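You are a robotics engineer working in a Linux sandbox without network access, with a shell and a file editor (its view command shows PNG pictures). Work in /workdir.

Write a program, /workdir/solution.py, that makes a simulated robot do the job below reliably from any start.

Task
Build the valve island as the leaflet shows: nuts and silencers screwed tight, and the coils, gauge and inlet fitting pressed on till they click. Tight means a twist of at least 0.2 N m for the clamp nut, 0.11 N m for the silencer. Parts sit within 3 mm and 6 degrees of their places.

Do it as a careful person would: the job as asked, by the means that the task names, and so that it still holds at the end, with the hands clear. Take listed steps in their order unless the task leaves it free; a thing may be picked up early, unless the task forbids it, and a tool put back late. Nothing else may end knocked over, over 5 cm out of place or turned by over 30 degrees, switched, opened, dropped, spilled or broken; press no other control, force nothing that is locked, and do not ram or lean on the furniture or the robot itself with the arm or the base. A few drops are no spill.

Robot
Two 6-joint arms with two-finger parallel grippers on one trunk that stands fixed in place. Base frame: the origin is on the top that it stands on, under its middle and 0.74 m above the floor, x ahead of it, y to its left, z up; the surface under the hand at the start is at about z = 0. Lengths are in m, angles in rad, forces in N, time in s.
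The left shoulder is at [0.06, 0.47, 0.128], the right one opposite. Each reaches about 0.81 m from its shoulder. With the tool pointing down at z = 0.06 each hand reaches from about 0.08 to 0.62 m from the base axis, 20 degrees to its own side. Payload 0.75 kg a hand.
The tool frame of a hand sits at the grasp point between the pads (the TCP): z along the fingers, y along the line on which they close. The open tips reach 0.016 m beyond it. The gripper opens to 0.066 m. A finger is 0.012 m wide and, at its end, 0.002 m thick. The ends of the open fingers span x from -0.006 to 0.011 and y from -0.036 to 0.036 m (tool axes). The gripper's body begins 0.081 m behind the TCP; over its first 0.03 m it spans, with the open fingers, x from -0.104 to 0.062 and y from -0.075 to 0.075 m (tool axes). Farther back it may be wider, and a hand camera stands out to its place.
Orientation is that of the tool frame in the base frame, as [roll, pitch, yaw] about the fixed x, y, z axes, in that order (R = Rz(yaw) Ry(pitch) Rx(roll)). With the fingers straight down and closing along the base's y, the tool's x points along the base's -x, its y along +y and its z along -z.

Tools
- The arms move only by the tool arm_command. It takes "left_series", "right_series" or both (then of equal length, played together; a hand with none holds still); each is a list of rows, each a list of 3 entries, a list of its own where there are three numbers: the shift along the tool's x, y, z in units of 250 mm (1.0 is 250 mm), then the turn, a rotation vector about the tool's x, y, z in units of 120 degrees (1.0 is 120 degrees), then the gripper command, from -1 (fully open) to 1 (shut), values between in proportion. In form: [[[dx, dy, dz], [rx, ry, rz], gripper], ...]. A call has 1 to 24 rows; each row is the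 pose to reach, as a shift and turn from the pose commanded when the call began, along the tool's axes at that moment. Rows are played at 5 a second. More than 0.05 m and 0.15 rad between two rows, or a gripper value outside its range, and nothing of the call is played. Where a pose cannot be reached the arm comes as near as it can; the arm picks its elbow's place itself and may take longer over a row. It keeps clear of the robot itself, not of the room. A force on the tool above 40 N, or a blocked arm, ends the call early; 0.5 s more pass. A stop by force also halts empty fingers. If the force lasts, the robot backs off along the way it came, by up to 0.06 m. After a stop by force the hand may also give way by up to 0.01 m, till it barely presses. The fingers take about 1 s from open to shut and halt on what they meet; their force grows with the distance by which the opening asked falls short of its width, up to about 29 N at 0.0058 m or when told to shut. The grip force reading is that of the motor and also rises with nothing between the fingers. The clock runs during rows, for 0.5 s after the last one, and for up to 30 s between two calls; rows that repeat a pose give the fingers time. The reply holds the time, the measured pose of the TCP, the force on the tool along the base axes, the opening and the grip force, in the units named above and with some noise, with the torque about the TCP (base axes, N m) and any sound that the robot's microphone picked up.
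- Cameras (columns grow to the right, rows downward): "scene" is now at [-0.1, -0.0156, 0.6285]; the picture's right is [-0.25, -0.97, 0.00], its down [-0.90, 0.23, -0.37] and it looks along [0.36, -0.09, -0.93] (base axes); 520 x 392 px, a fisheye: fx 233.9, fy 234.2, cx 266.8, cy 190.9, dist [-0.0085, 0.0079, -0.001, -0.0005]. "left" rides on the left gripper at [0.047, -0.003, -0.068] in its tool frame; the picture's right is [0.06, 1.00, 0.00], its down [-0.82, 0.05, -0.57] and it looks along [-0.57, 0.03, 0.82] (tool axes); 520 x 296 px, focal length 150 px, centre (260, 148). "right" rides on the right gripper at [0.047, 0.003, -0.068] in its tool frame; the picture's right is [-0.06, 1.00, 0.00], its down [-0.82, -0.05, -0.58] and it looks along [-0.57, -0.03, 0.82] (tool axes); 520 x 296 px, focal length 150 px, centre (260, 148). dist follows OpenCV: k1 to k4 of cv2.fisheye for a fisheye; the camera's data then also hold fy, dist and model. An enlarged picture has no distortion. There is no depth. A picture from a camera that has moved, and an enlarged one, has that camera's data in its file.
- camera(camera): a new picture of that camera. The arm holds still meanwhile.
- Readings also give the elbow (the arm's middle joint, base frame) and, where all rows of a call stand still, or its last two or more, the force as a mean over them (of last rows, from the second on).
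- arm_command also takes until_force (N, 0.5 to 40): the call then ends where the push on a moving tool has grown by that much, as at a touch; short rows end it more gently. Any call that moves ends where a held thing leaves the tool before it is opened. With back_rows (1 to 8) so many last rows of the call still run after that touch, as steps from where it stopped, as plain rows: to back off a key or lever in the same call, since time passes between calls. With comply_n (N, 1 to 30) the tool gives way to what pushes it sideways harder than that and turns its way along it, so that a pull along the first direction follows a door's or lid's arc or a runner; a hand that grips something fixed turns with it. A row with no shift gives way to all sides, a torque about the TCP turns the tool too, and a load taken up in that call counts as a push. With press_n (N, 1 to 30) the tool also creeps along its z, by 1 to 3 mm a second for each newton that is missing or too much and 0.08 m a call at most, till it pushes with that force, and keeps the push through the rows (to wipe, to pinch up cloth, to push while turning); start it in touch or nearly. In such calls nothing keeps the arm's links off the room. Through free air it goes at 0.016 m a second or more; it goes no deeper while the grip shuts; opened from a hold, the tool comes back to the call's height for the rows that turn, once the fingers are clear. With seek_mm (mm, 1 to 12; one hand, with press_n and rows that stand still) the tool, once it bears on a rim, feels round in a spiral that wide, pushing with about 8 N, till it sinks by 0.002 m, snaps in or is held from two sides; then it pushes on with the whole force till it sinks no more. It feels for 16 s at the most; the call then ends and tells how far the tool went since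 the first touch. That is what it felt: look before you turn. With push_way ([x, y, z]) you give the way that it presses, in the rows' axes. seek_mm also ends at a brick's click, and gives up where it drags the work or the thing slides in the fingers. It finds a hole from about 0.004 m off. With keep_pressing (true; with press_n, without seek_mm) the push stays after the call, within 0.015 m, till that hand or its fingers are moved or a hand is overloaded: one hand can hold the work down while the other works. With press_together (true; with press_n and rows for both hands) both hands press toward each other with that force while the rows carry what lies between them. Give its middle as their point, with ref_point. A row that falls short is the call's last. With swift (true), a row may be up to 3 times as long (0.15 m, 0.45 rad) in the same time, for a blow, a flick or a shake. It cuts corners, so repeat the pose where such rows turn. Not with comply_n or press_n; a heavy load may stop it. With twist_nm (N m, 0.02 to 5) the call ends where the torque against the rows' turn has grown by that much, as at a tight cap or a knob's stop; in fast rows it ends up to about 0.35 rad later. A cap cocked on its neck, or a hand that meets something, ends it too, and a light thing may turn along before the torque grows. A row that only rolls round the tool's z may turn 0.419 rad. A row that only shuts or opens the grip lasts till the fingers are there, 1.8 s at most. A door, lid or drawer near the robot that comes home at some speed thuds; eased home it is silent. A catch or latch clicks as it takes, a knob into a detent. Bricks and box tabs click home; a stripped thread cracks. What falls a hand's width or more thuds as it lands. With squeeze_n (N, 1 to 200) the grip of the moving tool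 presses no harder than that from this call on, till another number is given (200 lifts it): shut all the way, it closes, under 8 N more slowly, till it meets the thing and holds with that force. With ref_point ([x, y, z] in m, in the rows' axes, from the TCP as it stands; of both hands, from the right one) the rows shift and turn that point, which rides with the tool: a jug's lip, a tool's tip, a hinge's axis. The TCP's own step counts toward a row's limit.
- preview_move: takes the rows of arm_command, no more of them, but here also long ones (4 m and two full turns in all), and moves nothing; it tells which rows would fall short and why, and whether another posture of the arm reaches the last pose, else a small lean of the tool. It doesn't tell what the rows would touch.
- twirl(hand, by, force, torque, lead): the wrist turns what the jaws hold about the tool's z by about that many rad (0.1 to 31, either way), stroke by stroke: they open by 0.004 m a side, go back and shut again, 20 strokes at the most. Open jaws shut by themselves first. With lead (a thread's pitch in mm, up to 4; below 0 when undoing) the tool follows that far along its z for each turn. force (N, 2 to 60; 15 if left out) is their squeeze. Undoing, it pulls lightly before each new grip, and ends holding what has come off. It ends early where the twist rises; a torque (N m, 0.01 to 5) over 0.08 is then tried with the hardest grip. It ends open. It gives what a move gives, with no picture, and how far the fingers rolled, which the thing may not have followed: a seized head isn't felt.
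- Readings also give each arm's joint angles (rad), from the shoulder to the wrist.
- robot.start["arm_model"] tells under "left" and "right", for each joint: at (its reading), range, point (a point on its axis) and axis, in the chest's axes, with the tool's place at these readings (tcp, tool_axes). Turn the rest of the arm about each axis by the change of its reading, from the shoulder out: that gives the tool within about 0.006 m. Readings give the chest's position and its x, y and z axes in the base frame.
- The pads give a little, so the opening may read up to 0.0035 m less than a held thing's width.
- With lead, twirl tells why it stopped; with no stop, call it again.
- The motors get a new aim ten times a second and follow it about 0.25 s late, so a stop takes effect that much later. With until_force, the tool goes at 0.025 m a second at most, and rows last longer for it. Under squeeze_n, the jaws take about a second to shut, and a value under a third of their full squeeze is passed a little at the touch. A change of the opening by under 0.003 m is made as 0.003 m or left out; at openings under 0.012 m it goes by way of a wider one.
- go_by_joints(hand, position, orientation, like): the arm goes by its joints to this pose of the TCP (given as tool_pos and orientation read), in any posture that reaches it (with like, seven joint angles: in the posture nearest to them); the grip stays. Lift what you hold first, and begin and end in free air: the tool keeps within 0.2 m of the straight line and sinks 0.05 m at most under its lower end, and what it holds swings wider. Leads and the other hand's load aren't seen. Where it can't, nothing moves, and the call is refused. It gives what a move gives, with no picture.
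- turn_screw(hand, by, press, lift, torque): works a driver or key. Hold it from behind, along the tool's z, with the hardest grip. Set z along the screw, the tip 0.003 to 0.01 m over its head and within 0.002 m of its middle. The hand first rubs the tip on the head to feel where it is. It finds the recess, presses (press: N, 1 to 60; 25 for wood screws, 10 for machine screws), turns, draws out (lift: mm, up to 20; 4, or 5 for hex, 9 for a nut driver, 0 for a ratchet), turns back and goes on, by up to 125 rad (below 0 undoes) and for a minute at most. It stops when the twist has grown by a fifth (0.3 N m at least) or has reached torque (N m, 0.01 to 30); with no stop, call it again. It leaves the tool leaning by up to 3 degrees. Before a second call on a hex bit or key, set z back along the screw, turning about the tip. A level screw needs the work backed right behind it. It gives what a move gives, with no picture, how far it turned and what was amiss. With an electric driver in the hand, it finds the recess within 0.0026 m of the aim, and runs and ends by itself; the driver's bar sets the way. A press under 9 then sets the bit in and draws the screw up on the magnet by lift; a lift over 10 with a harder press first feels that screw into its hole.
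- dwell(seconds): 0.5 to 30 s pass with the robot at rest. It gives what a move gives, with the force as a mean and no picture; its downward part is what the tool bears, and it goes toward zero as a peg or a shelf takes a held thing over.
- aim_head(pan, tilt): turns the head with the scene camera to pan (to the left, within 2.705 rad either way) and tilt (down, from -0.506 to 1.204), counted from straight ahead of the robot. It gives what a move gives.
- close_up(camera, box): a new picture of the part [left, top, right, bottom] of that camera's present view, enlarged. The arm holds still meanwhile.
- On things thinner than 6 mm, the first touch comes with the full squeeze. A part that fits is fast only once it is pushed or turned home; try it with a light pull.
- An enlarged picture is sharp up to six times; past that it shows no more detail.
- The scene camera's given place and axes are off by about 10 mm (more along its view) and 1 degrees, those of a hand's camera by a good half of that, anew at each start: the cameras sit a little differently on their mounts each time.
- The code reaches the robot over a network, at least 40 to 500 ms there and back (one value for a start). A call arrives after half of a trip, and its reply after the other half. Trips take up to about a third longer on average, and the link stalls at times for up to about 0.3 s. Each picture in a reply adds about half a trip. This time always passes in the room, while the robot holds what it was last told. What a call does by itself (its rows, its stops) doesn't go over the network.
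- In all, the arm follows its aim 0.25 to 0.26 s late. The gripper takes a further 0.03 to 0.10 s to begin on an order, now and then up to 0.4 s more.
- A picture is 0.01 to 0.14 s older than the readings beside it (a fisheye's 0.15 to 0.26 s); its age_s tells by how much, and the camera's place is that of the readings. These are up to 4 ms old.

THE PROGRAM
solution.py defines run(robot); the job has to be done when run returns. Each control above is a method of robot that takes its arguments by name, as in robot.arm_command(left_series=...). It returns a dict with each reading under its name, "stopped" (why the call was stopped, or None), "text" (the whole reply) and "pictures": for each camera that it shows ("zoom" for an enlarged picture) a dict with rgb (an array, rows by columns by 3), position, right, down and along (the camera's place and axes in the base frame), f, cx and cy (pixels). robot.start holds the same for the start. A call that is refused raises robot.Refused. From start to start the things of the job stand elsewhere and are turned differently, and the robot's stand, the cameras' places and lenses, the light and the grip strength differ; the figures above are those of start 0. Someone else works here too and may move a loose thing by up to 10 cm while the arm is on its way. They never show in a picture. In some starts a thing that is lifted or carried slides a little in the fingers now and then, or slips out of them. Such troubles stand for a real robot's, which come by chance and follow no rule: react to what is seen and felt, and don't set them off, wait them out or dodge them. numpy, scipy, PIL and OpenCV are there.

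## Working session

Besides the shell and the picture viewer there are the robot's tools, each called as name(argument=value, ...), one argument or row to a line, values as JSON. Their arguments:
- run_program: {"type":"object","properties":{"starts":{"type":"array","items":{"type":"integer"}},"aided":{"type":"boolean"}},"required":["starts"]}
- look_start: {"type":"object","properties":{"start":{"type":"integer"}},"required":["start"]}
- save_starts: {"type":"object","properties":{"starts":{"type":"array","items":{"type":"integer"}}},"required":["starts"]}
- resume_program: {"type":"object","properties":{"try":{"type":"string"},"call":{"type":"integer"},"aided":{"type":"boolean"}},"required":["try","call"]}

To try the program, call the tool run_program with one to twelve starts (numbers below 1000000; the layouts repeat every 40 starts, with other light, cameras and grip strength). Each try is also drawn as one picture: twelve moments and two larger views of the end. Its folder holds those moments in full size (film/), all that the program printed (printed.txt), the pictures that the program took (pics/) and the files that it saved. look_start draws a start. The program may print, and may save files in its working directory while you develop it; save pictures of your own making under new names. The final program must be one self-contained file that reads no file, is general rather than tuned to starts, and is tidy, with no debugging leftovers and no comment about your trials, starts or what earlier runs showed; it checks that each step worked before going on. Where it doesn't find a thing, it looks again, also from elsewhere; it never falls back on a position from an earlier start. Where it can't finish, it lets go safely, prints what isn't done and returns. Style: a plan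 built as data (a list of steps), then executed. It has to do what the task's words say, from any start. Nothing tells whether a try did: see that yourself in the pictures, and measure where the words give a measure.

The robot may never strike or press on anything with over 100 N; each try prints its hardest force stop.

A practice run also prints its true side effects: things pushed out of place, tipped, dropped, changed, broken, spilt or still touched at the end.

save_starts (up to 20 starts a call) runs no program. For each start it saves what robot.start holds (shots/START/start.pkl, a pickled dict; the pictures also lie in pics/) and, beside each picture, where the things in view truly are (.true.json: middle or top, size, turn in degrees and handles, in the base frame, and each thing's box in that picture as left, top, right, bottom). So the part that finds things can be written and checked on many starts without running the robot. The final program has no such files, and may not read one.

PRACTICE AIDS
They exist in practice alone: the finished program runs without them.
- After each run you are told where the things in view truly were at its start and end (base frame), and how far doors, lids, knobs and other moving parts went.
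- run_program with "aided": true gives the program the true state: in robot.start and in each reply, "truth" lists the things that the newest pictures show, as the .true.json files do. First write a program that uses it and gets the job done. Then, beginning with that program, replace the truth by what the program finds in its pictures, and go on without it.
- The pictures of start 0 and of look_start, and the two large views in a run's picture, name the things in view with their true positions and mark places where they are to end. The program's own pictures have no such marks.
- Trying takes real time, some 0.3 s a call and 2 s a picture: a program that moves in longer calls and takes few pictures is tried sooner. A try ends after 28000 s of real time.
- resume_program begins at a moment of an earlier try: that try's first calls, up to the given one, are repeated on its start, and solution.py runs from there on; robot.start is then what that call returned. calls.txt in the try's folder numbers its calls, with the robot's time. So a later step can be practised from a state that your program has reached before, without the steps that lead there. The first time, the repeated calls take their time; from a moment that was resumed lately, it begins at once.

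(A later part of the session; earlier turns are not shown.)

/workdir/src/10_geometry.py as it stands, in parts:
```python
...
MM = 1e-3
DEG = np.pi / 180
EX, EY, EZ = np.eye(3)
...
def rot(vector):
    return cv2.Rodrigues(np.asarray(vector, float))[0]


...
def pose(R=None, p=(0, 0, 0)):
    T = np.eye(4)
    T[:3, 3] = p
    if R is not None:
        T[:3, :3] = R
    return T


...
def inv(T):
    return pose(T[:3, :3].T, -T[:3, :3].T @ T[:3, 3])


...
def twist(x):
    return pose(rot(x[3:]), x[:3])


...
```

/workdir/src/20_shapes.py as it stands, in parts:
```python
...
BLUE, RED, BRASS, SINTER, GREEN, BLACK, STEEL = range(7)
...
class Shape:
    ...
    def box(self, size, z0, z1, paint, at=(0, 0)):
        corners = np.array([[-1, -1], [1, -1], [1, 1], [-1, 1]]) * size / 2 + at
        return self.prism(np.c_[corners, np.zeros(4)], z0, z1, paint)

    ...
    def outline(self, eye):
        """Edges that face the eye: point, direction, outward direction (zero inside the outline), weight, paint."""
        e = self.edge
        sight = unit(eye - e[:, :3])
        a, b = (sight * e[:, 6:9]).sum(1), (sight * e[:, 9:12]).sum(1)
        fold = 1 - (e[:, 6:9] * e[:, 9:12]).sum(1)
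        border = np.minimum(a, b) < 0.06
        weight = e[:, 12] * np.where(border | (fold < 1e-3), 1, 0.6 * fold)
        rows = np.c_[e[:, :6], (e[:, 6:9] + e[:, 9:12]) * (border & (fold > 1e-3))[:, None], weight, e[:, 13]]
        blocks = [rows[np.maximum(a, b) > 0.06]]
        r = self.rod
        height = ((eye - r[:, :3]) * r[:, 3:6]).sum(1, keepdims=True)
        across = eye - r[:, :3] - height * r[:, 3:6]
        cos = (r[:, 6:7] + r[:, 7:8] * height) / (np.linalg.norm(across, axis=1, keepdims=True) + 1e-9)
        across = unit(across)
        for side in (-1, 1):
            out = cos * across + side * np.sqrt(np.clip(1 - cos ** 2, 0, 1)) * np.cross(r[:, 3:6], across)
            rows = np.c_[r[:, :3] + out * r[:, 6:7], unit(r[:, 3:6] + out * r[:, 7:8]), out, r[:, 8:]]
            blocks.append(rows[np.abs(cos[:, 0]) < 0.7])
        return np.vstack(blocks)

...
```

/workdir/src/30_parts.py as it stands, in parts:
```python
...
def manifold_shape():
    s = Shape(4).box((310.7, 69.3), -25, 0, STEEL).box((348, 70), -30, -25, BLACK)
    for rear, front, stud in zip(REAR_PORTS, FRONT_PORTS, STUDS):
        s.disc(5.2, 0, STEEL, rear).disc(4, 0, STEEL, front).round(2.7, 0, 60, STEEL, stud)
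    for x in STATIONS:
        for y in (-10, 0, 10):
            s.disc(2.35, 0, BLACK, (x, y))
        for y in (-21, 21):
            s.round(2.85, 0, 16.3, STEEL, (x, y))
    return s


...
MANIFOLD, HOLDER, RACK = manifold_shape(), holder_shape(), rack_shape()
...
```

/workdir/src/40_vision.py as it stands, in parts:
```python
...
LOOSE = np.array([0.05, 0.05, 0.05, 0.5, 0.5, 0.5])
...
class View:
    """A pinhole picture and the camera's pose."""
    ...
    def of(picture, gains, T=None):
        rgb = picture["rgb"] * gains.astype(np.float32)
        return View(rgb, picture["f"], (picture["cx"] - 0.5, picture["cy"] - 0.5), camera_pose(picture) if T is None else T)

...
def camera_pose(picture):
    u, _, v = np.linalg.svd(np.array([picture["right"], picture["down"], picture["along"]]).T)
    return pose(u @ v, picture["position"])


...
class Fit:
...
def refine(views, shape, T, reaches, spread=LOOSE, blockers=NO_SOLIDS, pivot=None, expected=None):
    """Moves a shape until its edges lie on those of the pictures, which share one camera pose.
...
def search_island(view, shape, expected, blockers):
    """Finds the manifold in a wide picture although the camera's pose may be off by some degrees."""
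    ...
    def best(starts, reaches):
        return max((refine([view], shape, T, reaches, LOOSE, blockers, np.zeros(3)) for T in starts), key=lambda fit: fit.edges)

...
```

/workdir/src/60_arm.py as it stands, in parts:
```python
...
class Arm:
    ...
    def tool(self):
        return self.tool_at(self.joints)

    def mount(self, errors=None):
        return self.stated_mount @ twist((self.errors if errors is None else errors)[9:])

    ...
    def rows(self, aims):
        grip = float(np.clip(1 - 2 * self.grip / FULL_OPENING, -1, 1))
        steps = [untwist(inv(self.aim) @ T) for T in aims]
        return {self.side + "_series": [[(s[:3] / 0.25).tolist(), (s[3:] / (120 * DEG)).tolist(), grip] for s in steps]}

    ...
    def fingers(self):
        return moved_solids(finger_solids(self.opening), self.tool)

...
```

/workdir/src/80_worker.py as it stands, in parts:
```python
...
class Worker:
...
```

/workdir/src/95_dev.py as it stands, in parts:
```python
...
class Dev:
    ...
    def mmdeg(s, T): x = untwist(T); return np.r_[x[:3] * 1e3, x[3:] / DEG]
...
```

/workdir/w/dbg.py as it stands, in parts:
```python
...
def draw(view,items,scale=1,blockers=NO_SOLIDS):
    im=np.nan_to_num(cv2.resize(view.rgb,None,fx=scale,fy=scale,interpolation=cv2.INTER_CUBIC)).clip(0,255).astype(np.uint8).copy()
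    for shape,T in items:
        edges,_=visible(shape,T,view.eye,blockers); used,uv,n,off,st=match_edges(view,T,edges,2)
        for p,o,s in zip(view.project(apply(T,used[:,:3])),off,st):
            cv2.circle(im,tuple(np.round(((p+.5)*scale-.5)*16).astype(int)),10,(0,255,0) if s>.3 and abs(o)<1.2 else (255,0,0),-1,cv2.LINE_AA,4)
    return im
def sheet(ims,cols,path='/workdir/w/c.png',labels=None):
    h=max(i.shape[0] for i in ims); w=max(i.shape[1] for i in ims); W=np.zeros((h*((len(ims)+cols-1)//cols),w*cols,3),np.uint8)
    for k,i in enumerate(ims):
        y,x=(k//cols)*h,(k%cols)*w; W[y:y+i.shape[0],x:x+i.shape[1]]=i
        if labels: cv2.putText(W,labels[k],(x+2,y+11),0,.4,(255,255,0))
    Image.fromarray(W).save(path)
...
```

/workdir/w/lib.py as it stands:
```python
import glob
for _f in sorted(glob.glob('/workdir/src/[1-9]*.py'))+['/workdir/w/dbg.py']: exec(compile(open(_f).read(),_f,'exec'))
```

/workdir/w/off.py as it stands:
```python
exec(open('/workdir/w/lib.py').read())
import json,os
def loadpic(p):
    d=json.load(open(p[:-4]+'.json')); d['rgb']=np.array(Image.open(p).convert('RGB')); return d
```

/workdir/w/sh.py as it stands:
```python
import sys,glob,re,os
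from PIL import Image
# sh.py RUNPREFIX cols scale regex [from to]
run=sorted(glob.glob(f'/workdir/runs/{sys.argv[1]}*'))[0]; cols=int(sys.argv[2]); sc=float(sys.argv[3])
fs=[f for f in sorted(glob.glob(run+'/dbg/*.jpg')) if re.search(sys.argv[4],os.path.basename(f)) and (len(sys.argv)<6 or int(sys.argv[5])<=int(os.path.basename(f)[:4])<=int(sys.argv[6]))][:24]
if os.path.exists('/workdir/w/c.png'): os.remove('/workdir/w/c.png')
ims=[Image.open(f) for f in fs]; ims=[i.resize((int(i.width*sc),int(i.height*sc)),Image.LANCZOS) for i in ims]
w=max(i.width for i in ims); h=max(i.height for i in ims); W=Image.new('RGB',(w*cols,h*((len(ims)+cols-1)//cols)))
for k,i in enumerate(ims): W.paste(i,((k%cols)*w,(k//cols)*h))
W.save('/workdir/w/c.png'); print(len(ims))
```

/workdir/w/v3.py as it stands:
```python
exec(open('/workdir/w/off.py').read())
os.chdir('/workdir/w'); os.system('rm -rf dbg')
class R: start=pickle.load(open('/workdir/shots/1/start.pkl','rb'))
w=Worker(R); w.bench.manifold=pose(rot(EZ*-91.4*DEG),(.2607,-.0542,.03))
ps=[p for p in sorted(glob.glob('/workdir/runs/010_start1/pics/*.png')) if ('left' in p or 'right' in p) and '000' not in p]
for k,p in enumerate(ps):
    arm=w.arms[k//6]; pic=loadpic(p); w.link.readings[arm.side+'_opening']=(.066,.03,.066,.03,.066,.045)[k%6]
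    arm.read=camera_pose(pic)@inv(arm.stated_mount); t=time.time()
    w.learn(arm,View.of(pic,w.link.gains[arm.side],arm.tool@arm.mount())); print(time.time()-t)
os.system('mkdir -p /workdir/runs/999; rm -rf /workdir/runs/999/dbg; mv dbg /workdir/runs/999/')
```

View /workdir/w/c.png

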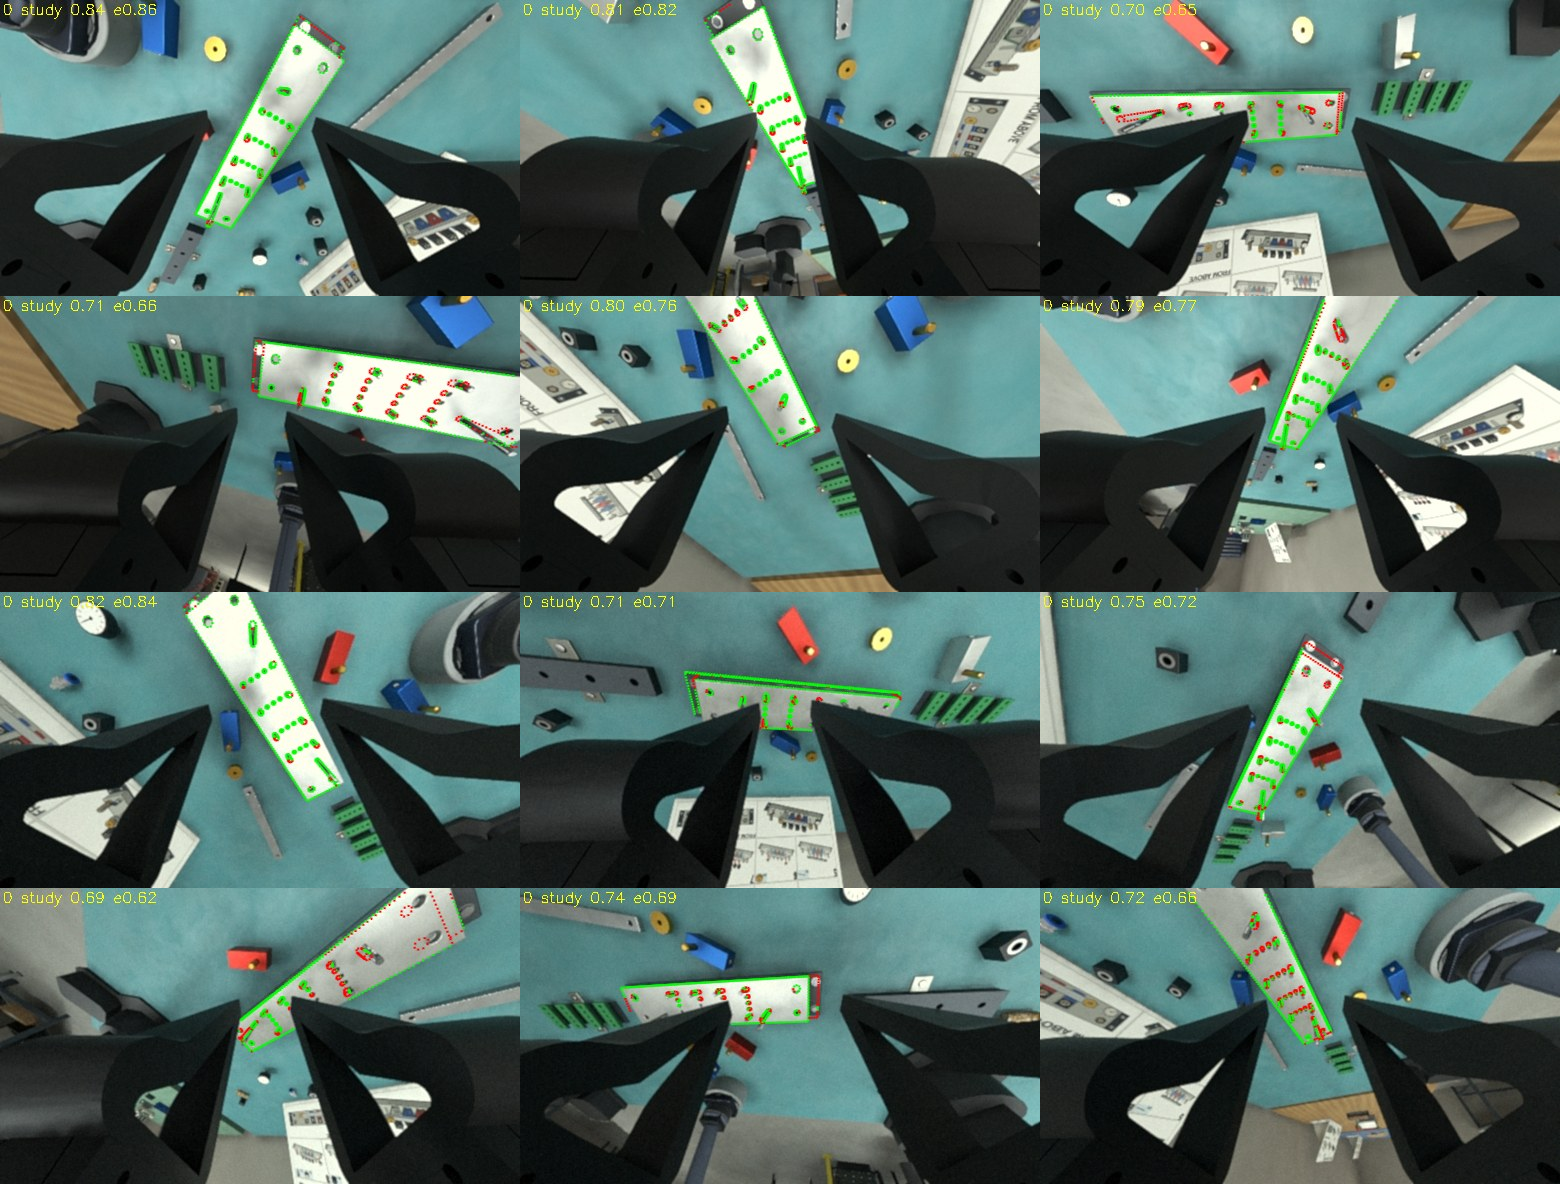

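```bash
cd /workdir && cat > w/v4.py <<'EOF'
exec(open('/workdir/w/off.py').read())
class R: start=pickle.load(open('/workdir/shots/1/start.pkl','rb'))
w=Worker(R); M=pose(rot(EZ*-90*DEG),(.25,-.055,.03)); w.bench.manifold=M
w.arms[0].errors=np.r_[np.array([-0.42,-0.11,0.54,-2.94,-3.47,-3.38,-0.31,-0.24,-0.28])*DEG,np.array([-0.49,2.27,0.69])*MM,np.array([-0.41,0.02,-0.43])*DEG]
w.arms[1].errors=np.r_[np.array([-.8,-1.5,2.5,2.4,-1.5,-.4,0,0,0])*DEG,np.array([-2.6,4.9,4.1])*MM,np.array([.17,.25,-.33])*DEG]
ps=[p for p in sorted(glob.glob('/workdir/runs/010_start1/pics/*.png')) if ('left' in p or 'right' in p) and '000' not in p]
rng=np.random.default_rng(0); ims=[]
for k in (2,3,9,11):
    p=ps[k]; arm=w.arms[k//6]; pic=loadpic(p); w.link.readings[arm.side+'_opening']=(.066,.03,.066,.03,.066,.045)[k%6]
    arm.read=camera_pose(pic)@inv(arm.stated_mount); view=View.of(pic,w.link.gains[arm.side],arm.tool@arm.mount()); bl=arm.fingers()
    f0=search_island(view,MANIFOLD,M,bl); print(k,pic['age_s'],f0.edges,mmdeg(inv(M)@f0.T)); best=f0
    for i in range(150):
        c=(M if i<50 else best.T)@twist(rng.normal(size=6)*np.r_[6*MM,3*MM,6*MM,3*DEG,1*DEG,1*DEG])
        f=refine([view],MANIFOLD,c,(5,3.5,2.2,1.6,1.2,1),LOOSE,bl,np.zeros(3))
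        if f.edges>best.edges: best=f
    print('  ',best.edges,mmdeg(inv(M)@best.T)); ims.append(draw(view,[(MANIFOLD,best.T)],2,bl)[:400])
sheet(ims,2)
EOF
export OMP_NUM_THREADS=1 OPENBLAS_NUM_THREADS=1; python3 w/v4.py
```

```text
2 0.045 0.6563435379869992 [ 2.37 -0.08 -4.25 10.69 -2.96 -1.73]
   0.7707187326265066 [ 2.06 -2.09  1.16 -2.18  0.86 -1.32]
3 0.016 0.6592073620566126 [ 1.56 -0.72 -5.43 -7.55  0.01 -1.5 ]
   0.7617802206273406 [ 1.84  0.75  2.21  1.61  0.32 -1.57]
9 0.026 0.5944980215848458 [-8.28  2.87 -9.95  9.99 -0.83 -0.76]
   0.7159601701855715 [-9.58 -0.9   1.86 -1.71  1.16 -0.09]
11 0.02 0.7033873125160733 [-0.77 -0.04 -7.87 10.42  3.18  0.41]
   0.8093666434050362 [ 0.87 -2.75  0.21 -1.55 -1.   -0.26]
```

View /workdir/w/c.png

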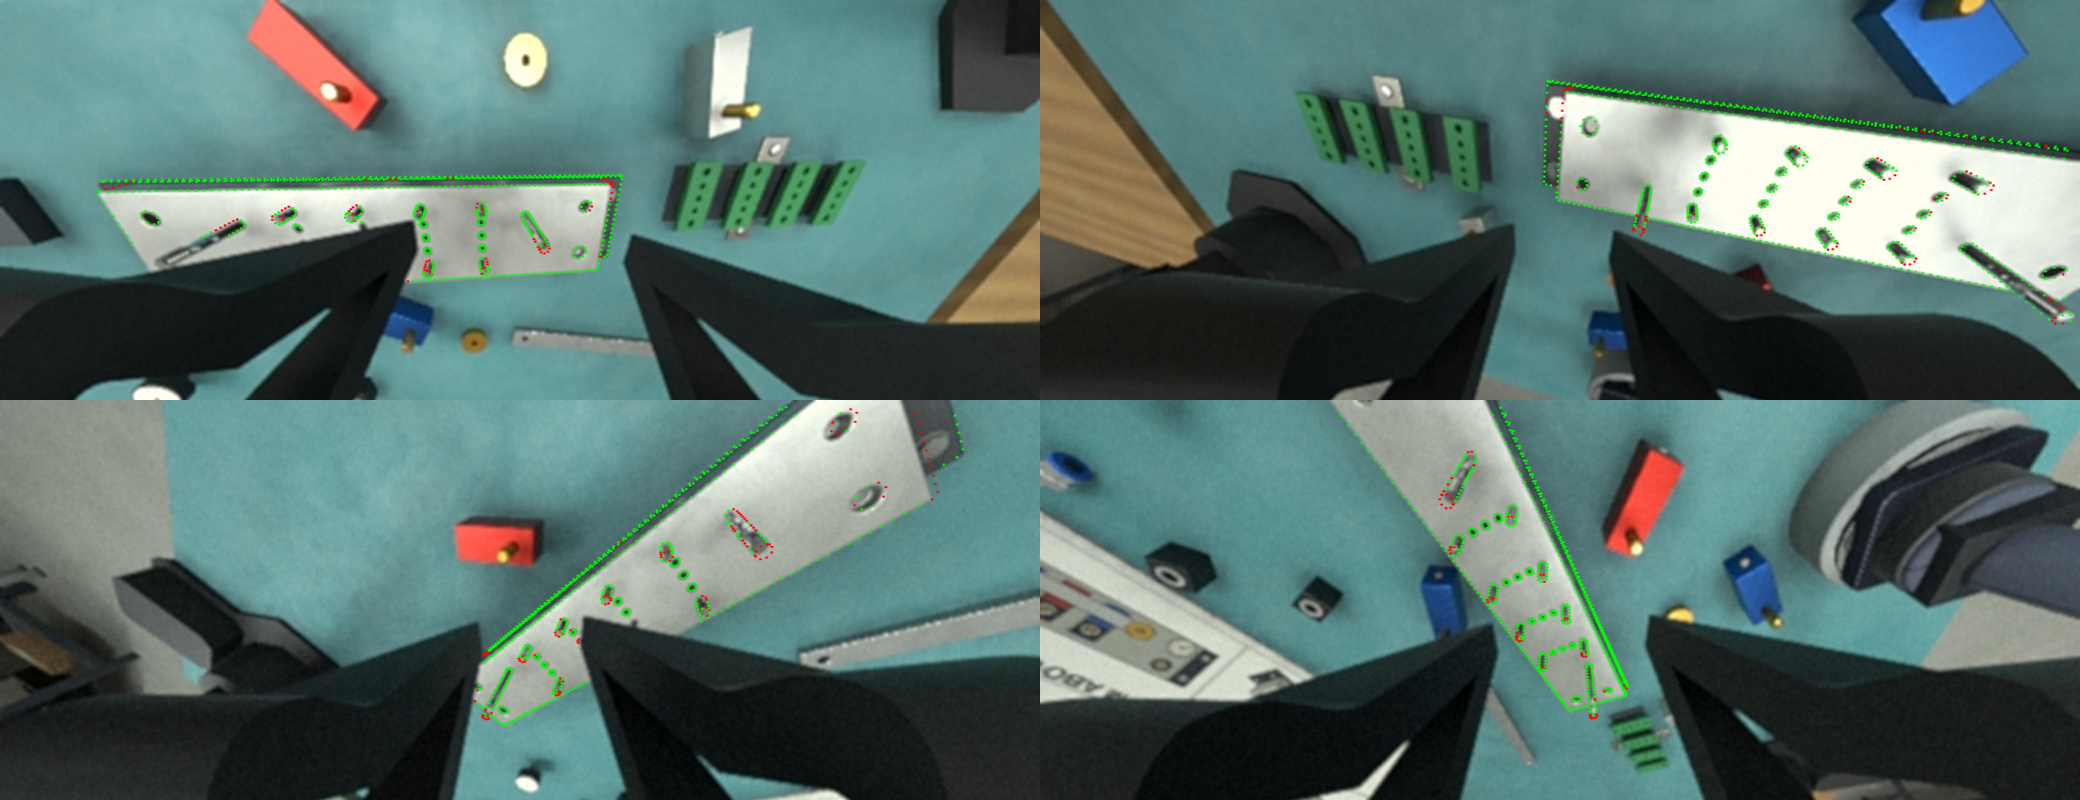

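```bash
cd /workdir && python3 - <<'EOF'
s=open('src/30_parts.py').read()
s=s.replace('''.box((348, 70), -30, -25, BLACK)
''','''.box((348, 70), -30, -25, BLACK)
    s.edge[s.edge[:, 2] < -MM, 12] = 0      # its lower edges lie in shadow
''')
open('src/30_parts.py','w').write(s)
s=open('src/20_shapes.py').read()
s=s.replace("blocks = [rows[np.maximum(a, b) > 0.06]]","blocks = [rows[(np.maximum(a, b) > 0.06) & (weight > 0)]]")
open('src/20_shapes.py','w').write(s)
EOF
export OMP_NUM_THREADS=1 OPENBLAS_NUM_THREADS=1; python3 w/v3.py && python3 w/sh.py 999 3 1 study
```

```text
[0 0s] calibrated [ 1.15  0.61 -0.84 -1.72 -2.61 -0.9   0.09 -0.02  0.57 -0.17  2.05  0.42 -0.57 -0.16 -0.38] [ 0.  0.  0. -0.  0. -0. -0. -0.  0. -0.  0.  0. -0.  0.  0.] [267.12 -52.53  30.11  -0.    -0.   -92.63] rms 0.54
0.6317522525787354
[0 0s] calibrated [-0.74  0.11  0.14 -2.56 -3.41 -3.65 -0.2  -0.28 -0.01 -0.49  2.23  0.7  -0.44  0.02 -0.43] [-0.  0. -0.  0. -0. -0. -0.  0. -0.  0.  0. -0. -0.  0.  0.] [249.92 -58.36  30.03  -0.    -0.   -91.48] rms 0.48
0.5528109073638916
[0 0s] calibrated [-1.17 -0.32  0.9  -2.77 -3.79 -4.55 -0.13 -0.13  0.05 -0.45  2.37  0.59 -0.39 -0.03 -0.43] [ 0. -0.  0. -0.  0.  0. -0. -0.  0. -0. -0.  0.  0.  0.  0.] [245.22 -59.03  30.04  -0.    -0.   -91.05] rms 0.54
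0.5482015609741211
[0 0s] calibrated [-0.26 -0.07  0.48 -2.8  -3.52 -3.23 -0.25 -0.5  -0.37 -0.51  2.17  0.67 -0.53  0.02 -0.44] [-0.  0. -0. -0. -0. -0.  0. -0.  0.  0.  0.  0. -0.  0.  0.] [251.75 -56.65  30.06  -0.    -0.   -91.43] rms 0.57
0.629080057144165
[0 0s] calibrated [-0.15 -0.02  0.34 -2.73 -3.45 -3.04 -0.02 -0.42 -0.33 -0.48  2.23  0.58 -0.52  0.   -0.44] [-0.  0. -0.  0. -0. -0. -0. -0.  0. -0.  0. -0.  0. -0.  0.] [252.67 -56.49  30.06  -0.    -0.   -91.48] rms 0.62
0.5919280052185059
[0 0s] calibrated [-0.29  0.09  0.18 -2.78 -3.36 -3.27 -0.14 -0.69 -0.28 -0.42  2.23  0.59 -0.51 -0.04 -0.45] [ 0. -0.  0.  0.  0.  0. -0.  0.  0. -0. -0. -0.  0.  0. -0.] [251.53 -57.23  30.06  -0.    -0.   -91.37] rms 0.63
0.6519391536712646
[0 0s] calibrated [ 0.36  0.03  0.27 -2.78 -3.39 -3.26 -0.12 -0.68 -0.31 -0.42  2.24  0.59 -0.5  -0.04 -0.45] [-2.59 -1.2   1.92  3.38 -0.98 -1.7  -0.   -0.    0.02 -1.87  4.85  3.84  0.03 -0.23 -0.36] [257.47 -54.77  30.07  -0.    -0.   -90.73] rms 0.66
0.9134678840637207
[0 0s] calibrated [ 0.14  0.04  0.26 -2.78 -3.39 -3.27 -0.12 -0.68 -0.31 -0.42  2.23  0.59 -0.5  -0.04 -0.45] [-2.34 -1.22  1.85  3.12 -0.7  -1.18  0.54  0.19 -0.39 -2.45  4.65  4.28 -0.05  0.18 -0.29] [255.39 -55.56  30.08  -0.    -0.   -90.94] rms 0.71
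0.6668872833251953
[0 0s] calibrated [-0.13  0.11  0.13 -2.78 -3.33 -3.29 -0.15 -0.7  -0.27 -0.42  2.23  0.59 -0.51 -0.04 -0.45] [-2.01 -1.39  2.19  3.11 -0.73 -0.47  0.63 -0.38 -0.76 -2.67  4.63  4.16 -0.15  0.25 -0.34] [253.13 -56.76  30.09  -0.    -0.   -91.18] rms 0.76
0.7542142868041992
[0 0s] calibrated [ 0.04 -0.45  1.   -2.78 -3.64 -3.16  0.08 -0.57 -0.55 -0.42  2.24  0.58 -0.48 -0.04 -0.44] [-1.86 -0.98  1.39  3.15 -0.43 -0.26  0.14 -0.33 -1.1  -2.67  4.55  4.46 -0.19  0.2  -0.34] [253.59 -53.94  30.35  -0.    -0.   -91.16] rms 0.82
0.7375519275665283
[0 0s] calibrated [ 0.19 -0.35  0.82 -2.78 -3.56 -3.18  0.04 -0.59 -0.49 -0.42  2.24  0.58 -0.49 -0.04 -0.45] [-1.97 -0.67  0.93  3.07 -0.1  -0.58 -0.19 -0.01 -0.67 -2.68  4.41  4.39 -0.31  0.2  -0.32] [255.21 -53.81  30.42  -0.    -0.   -90.98] rms 0.87
0.7758538722991943
[0 0s] calibrated [ 0.15 -0.37  0.86 -2.78 -3.58 -3.18  0.05 -0.59 -0.51 -0.42  2.24  0.58 -0.48 -0.04 -0.45] [-1.91 -0.72  1.    3.04 -0.13 -0.5  -0.04  0.03 -0.78 -2.75  4.39  4.42 -0.31  0.25 -0.32] [254.77 -53.87  30.39  -0.    -0.   -91.03] rms 0.88
0.7538096904754639
12
```

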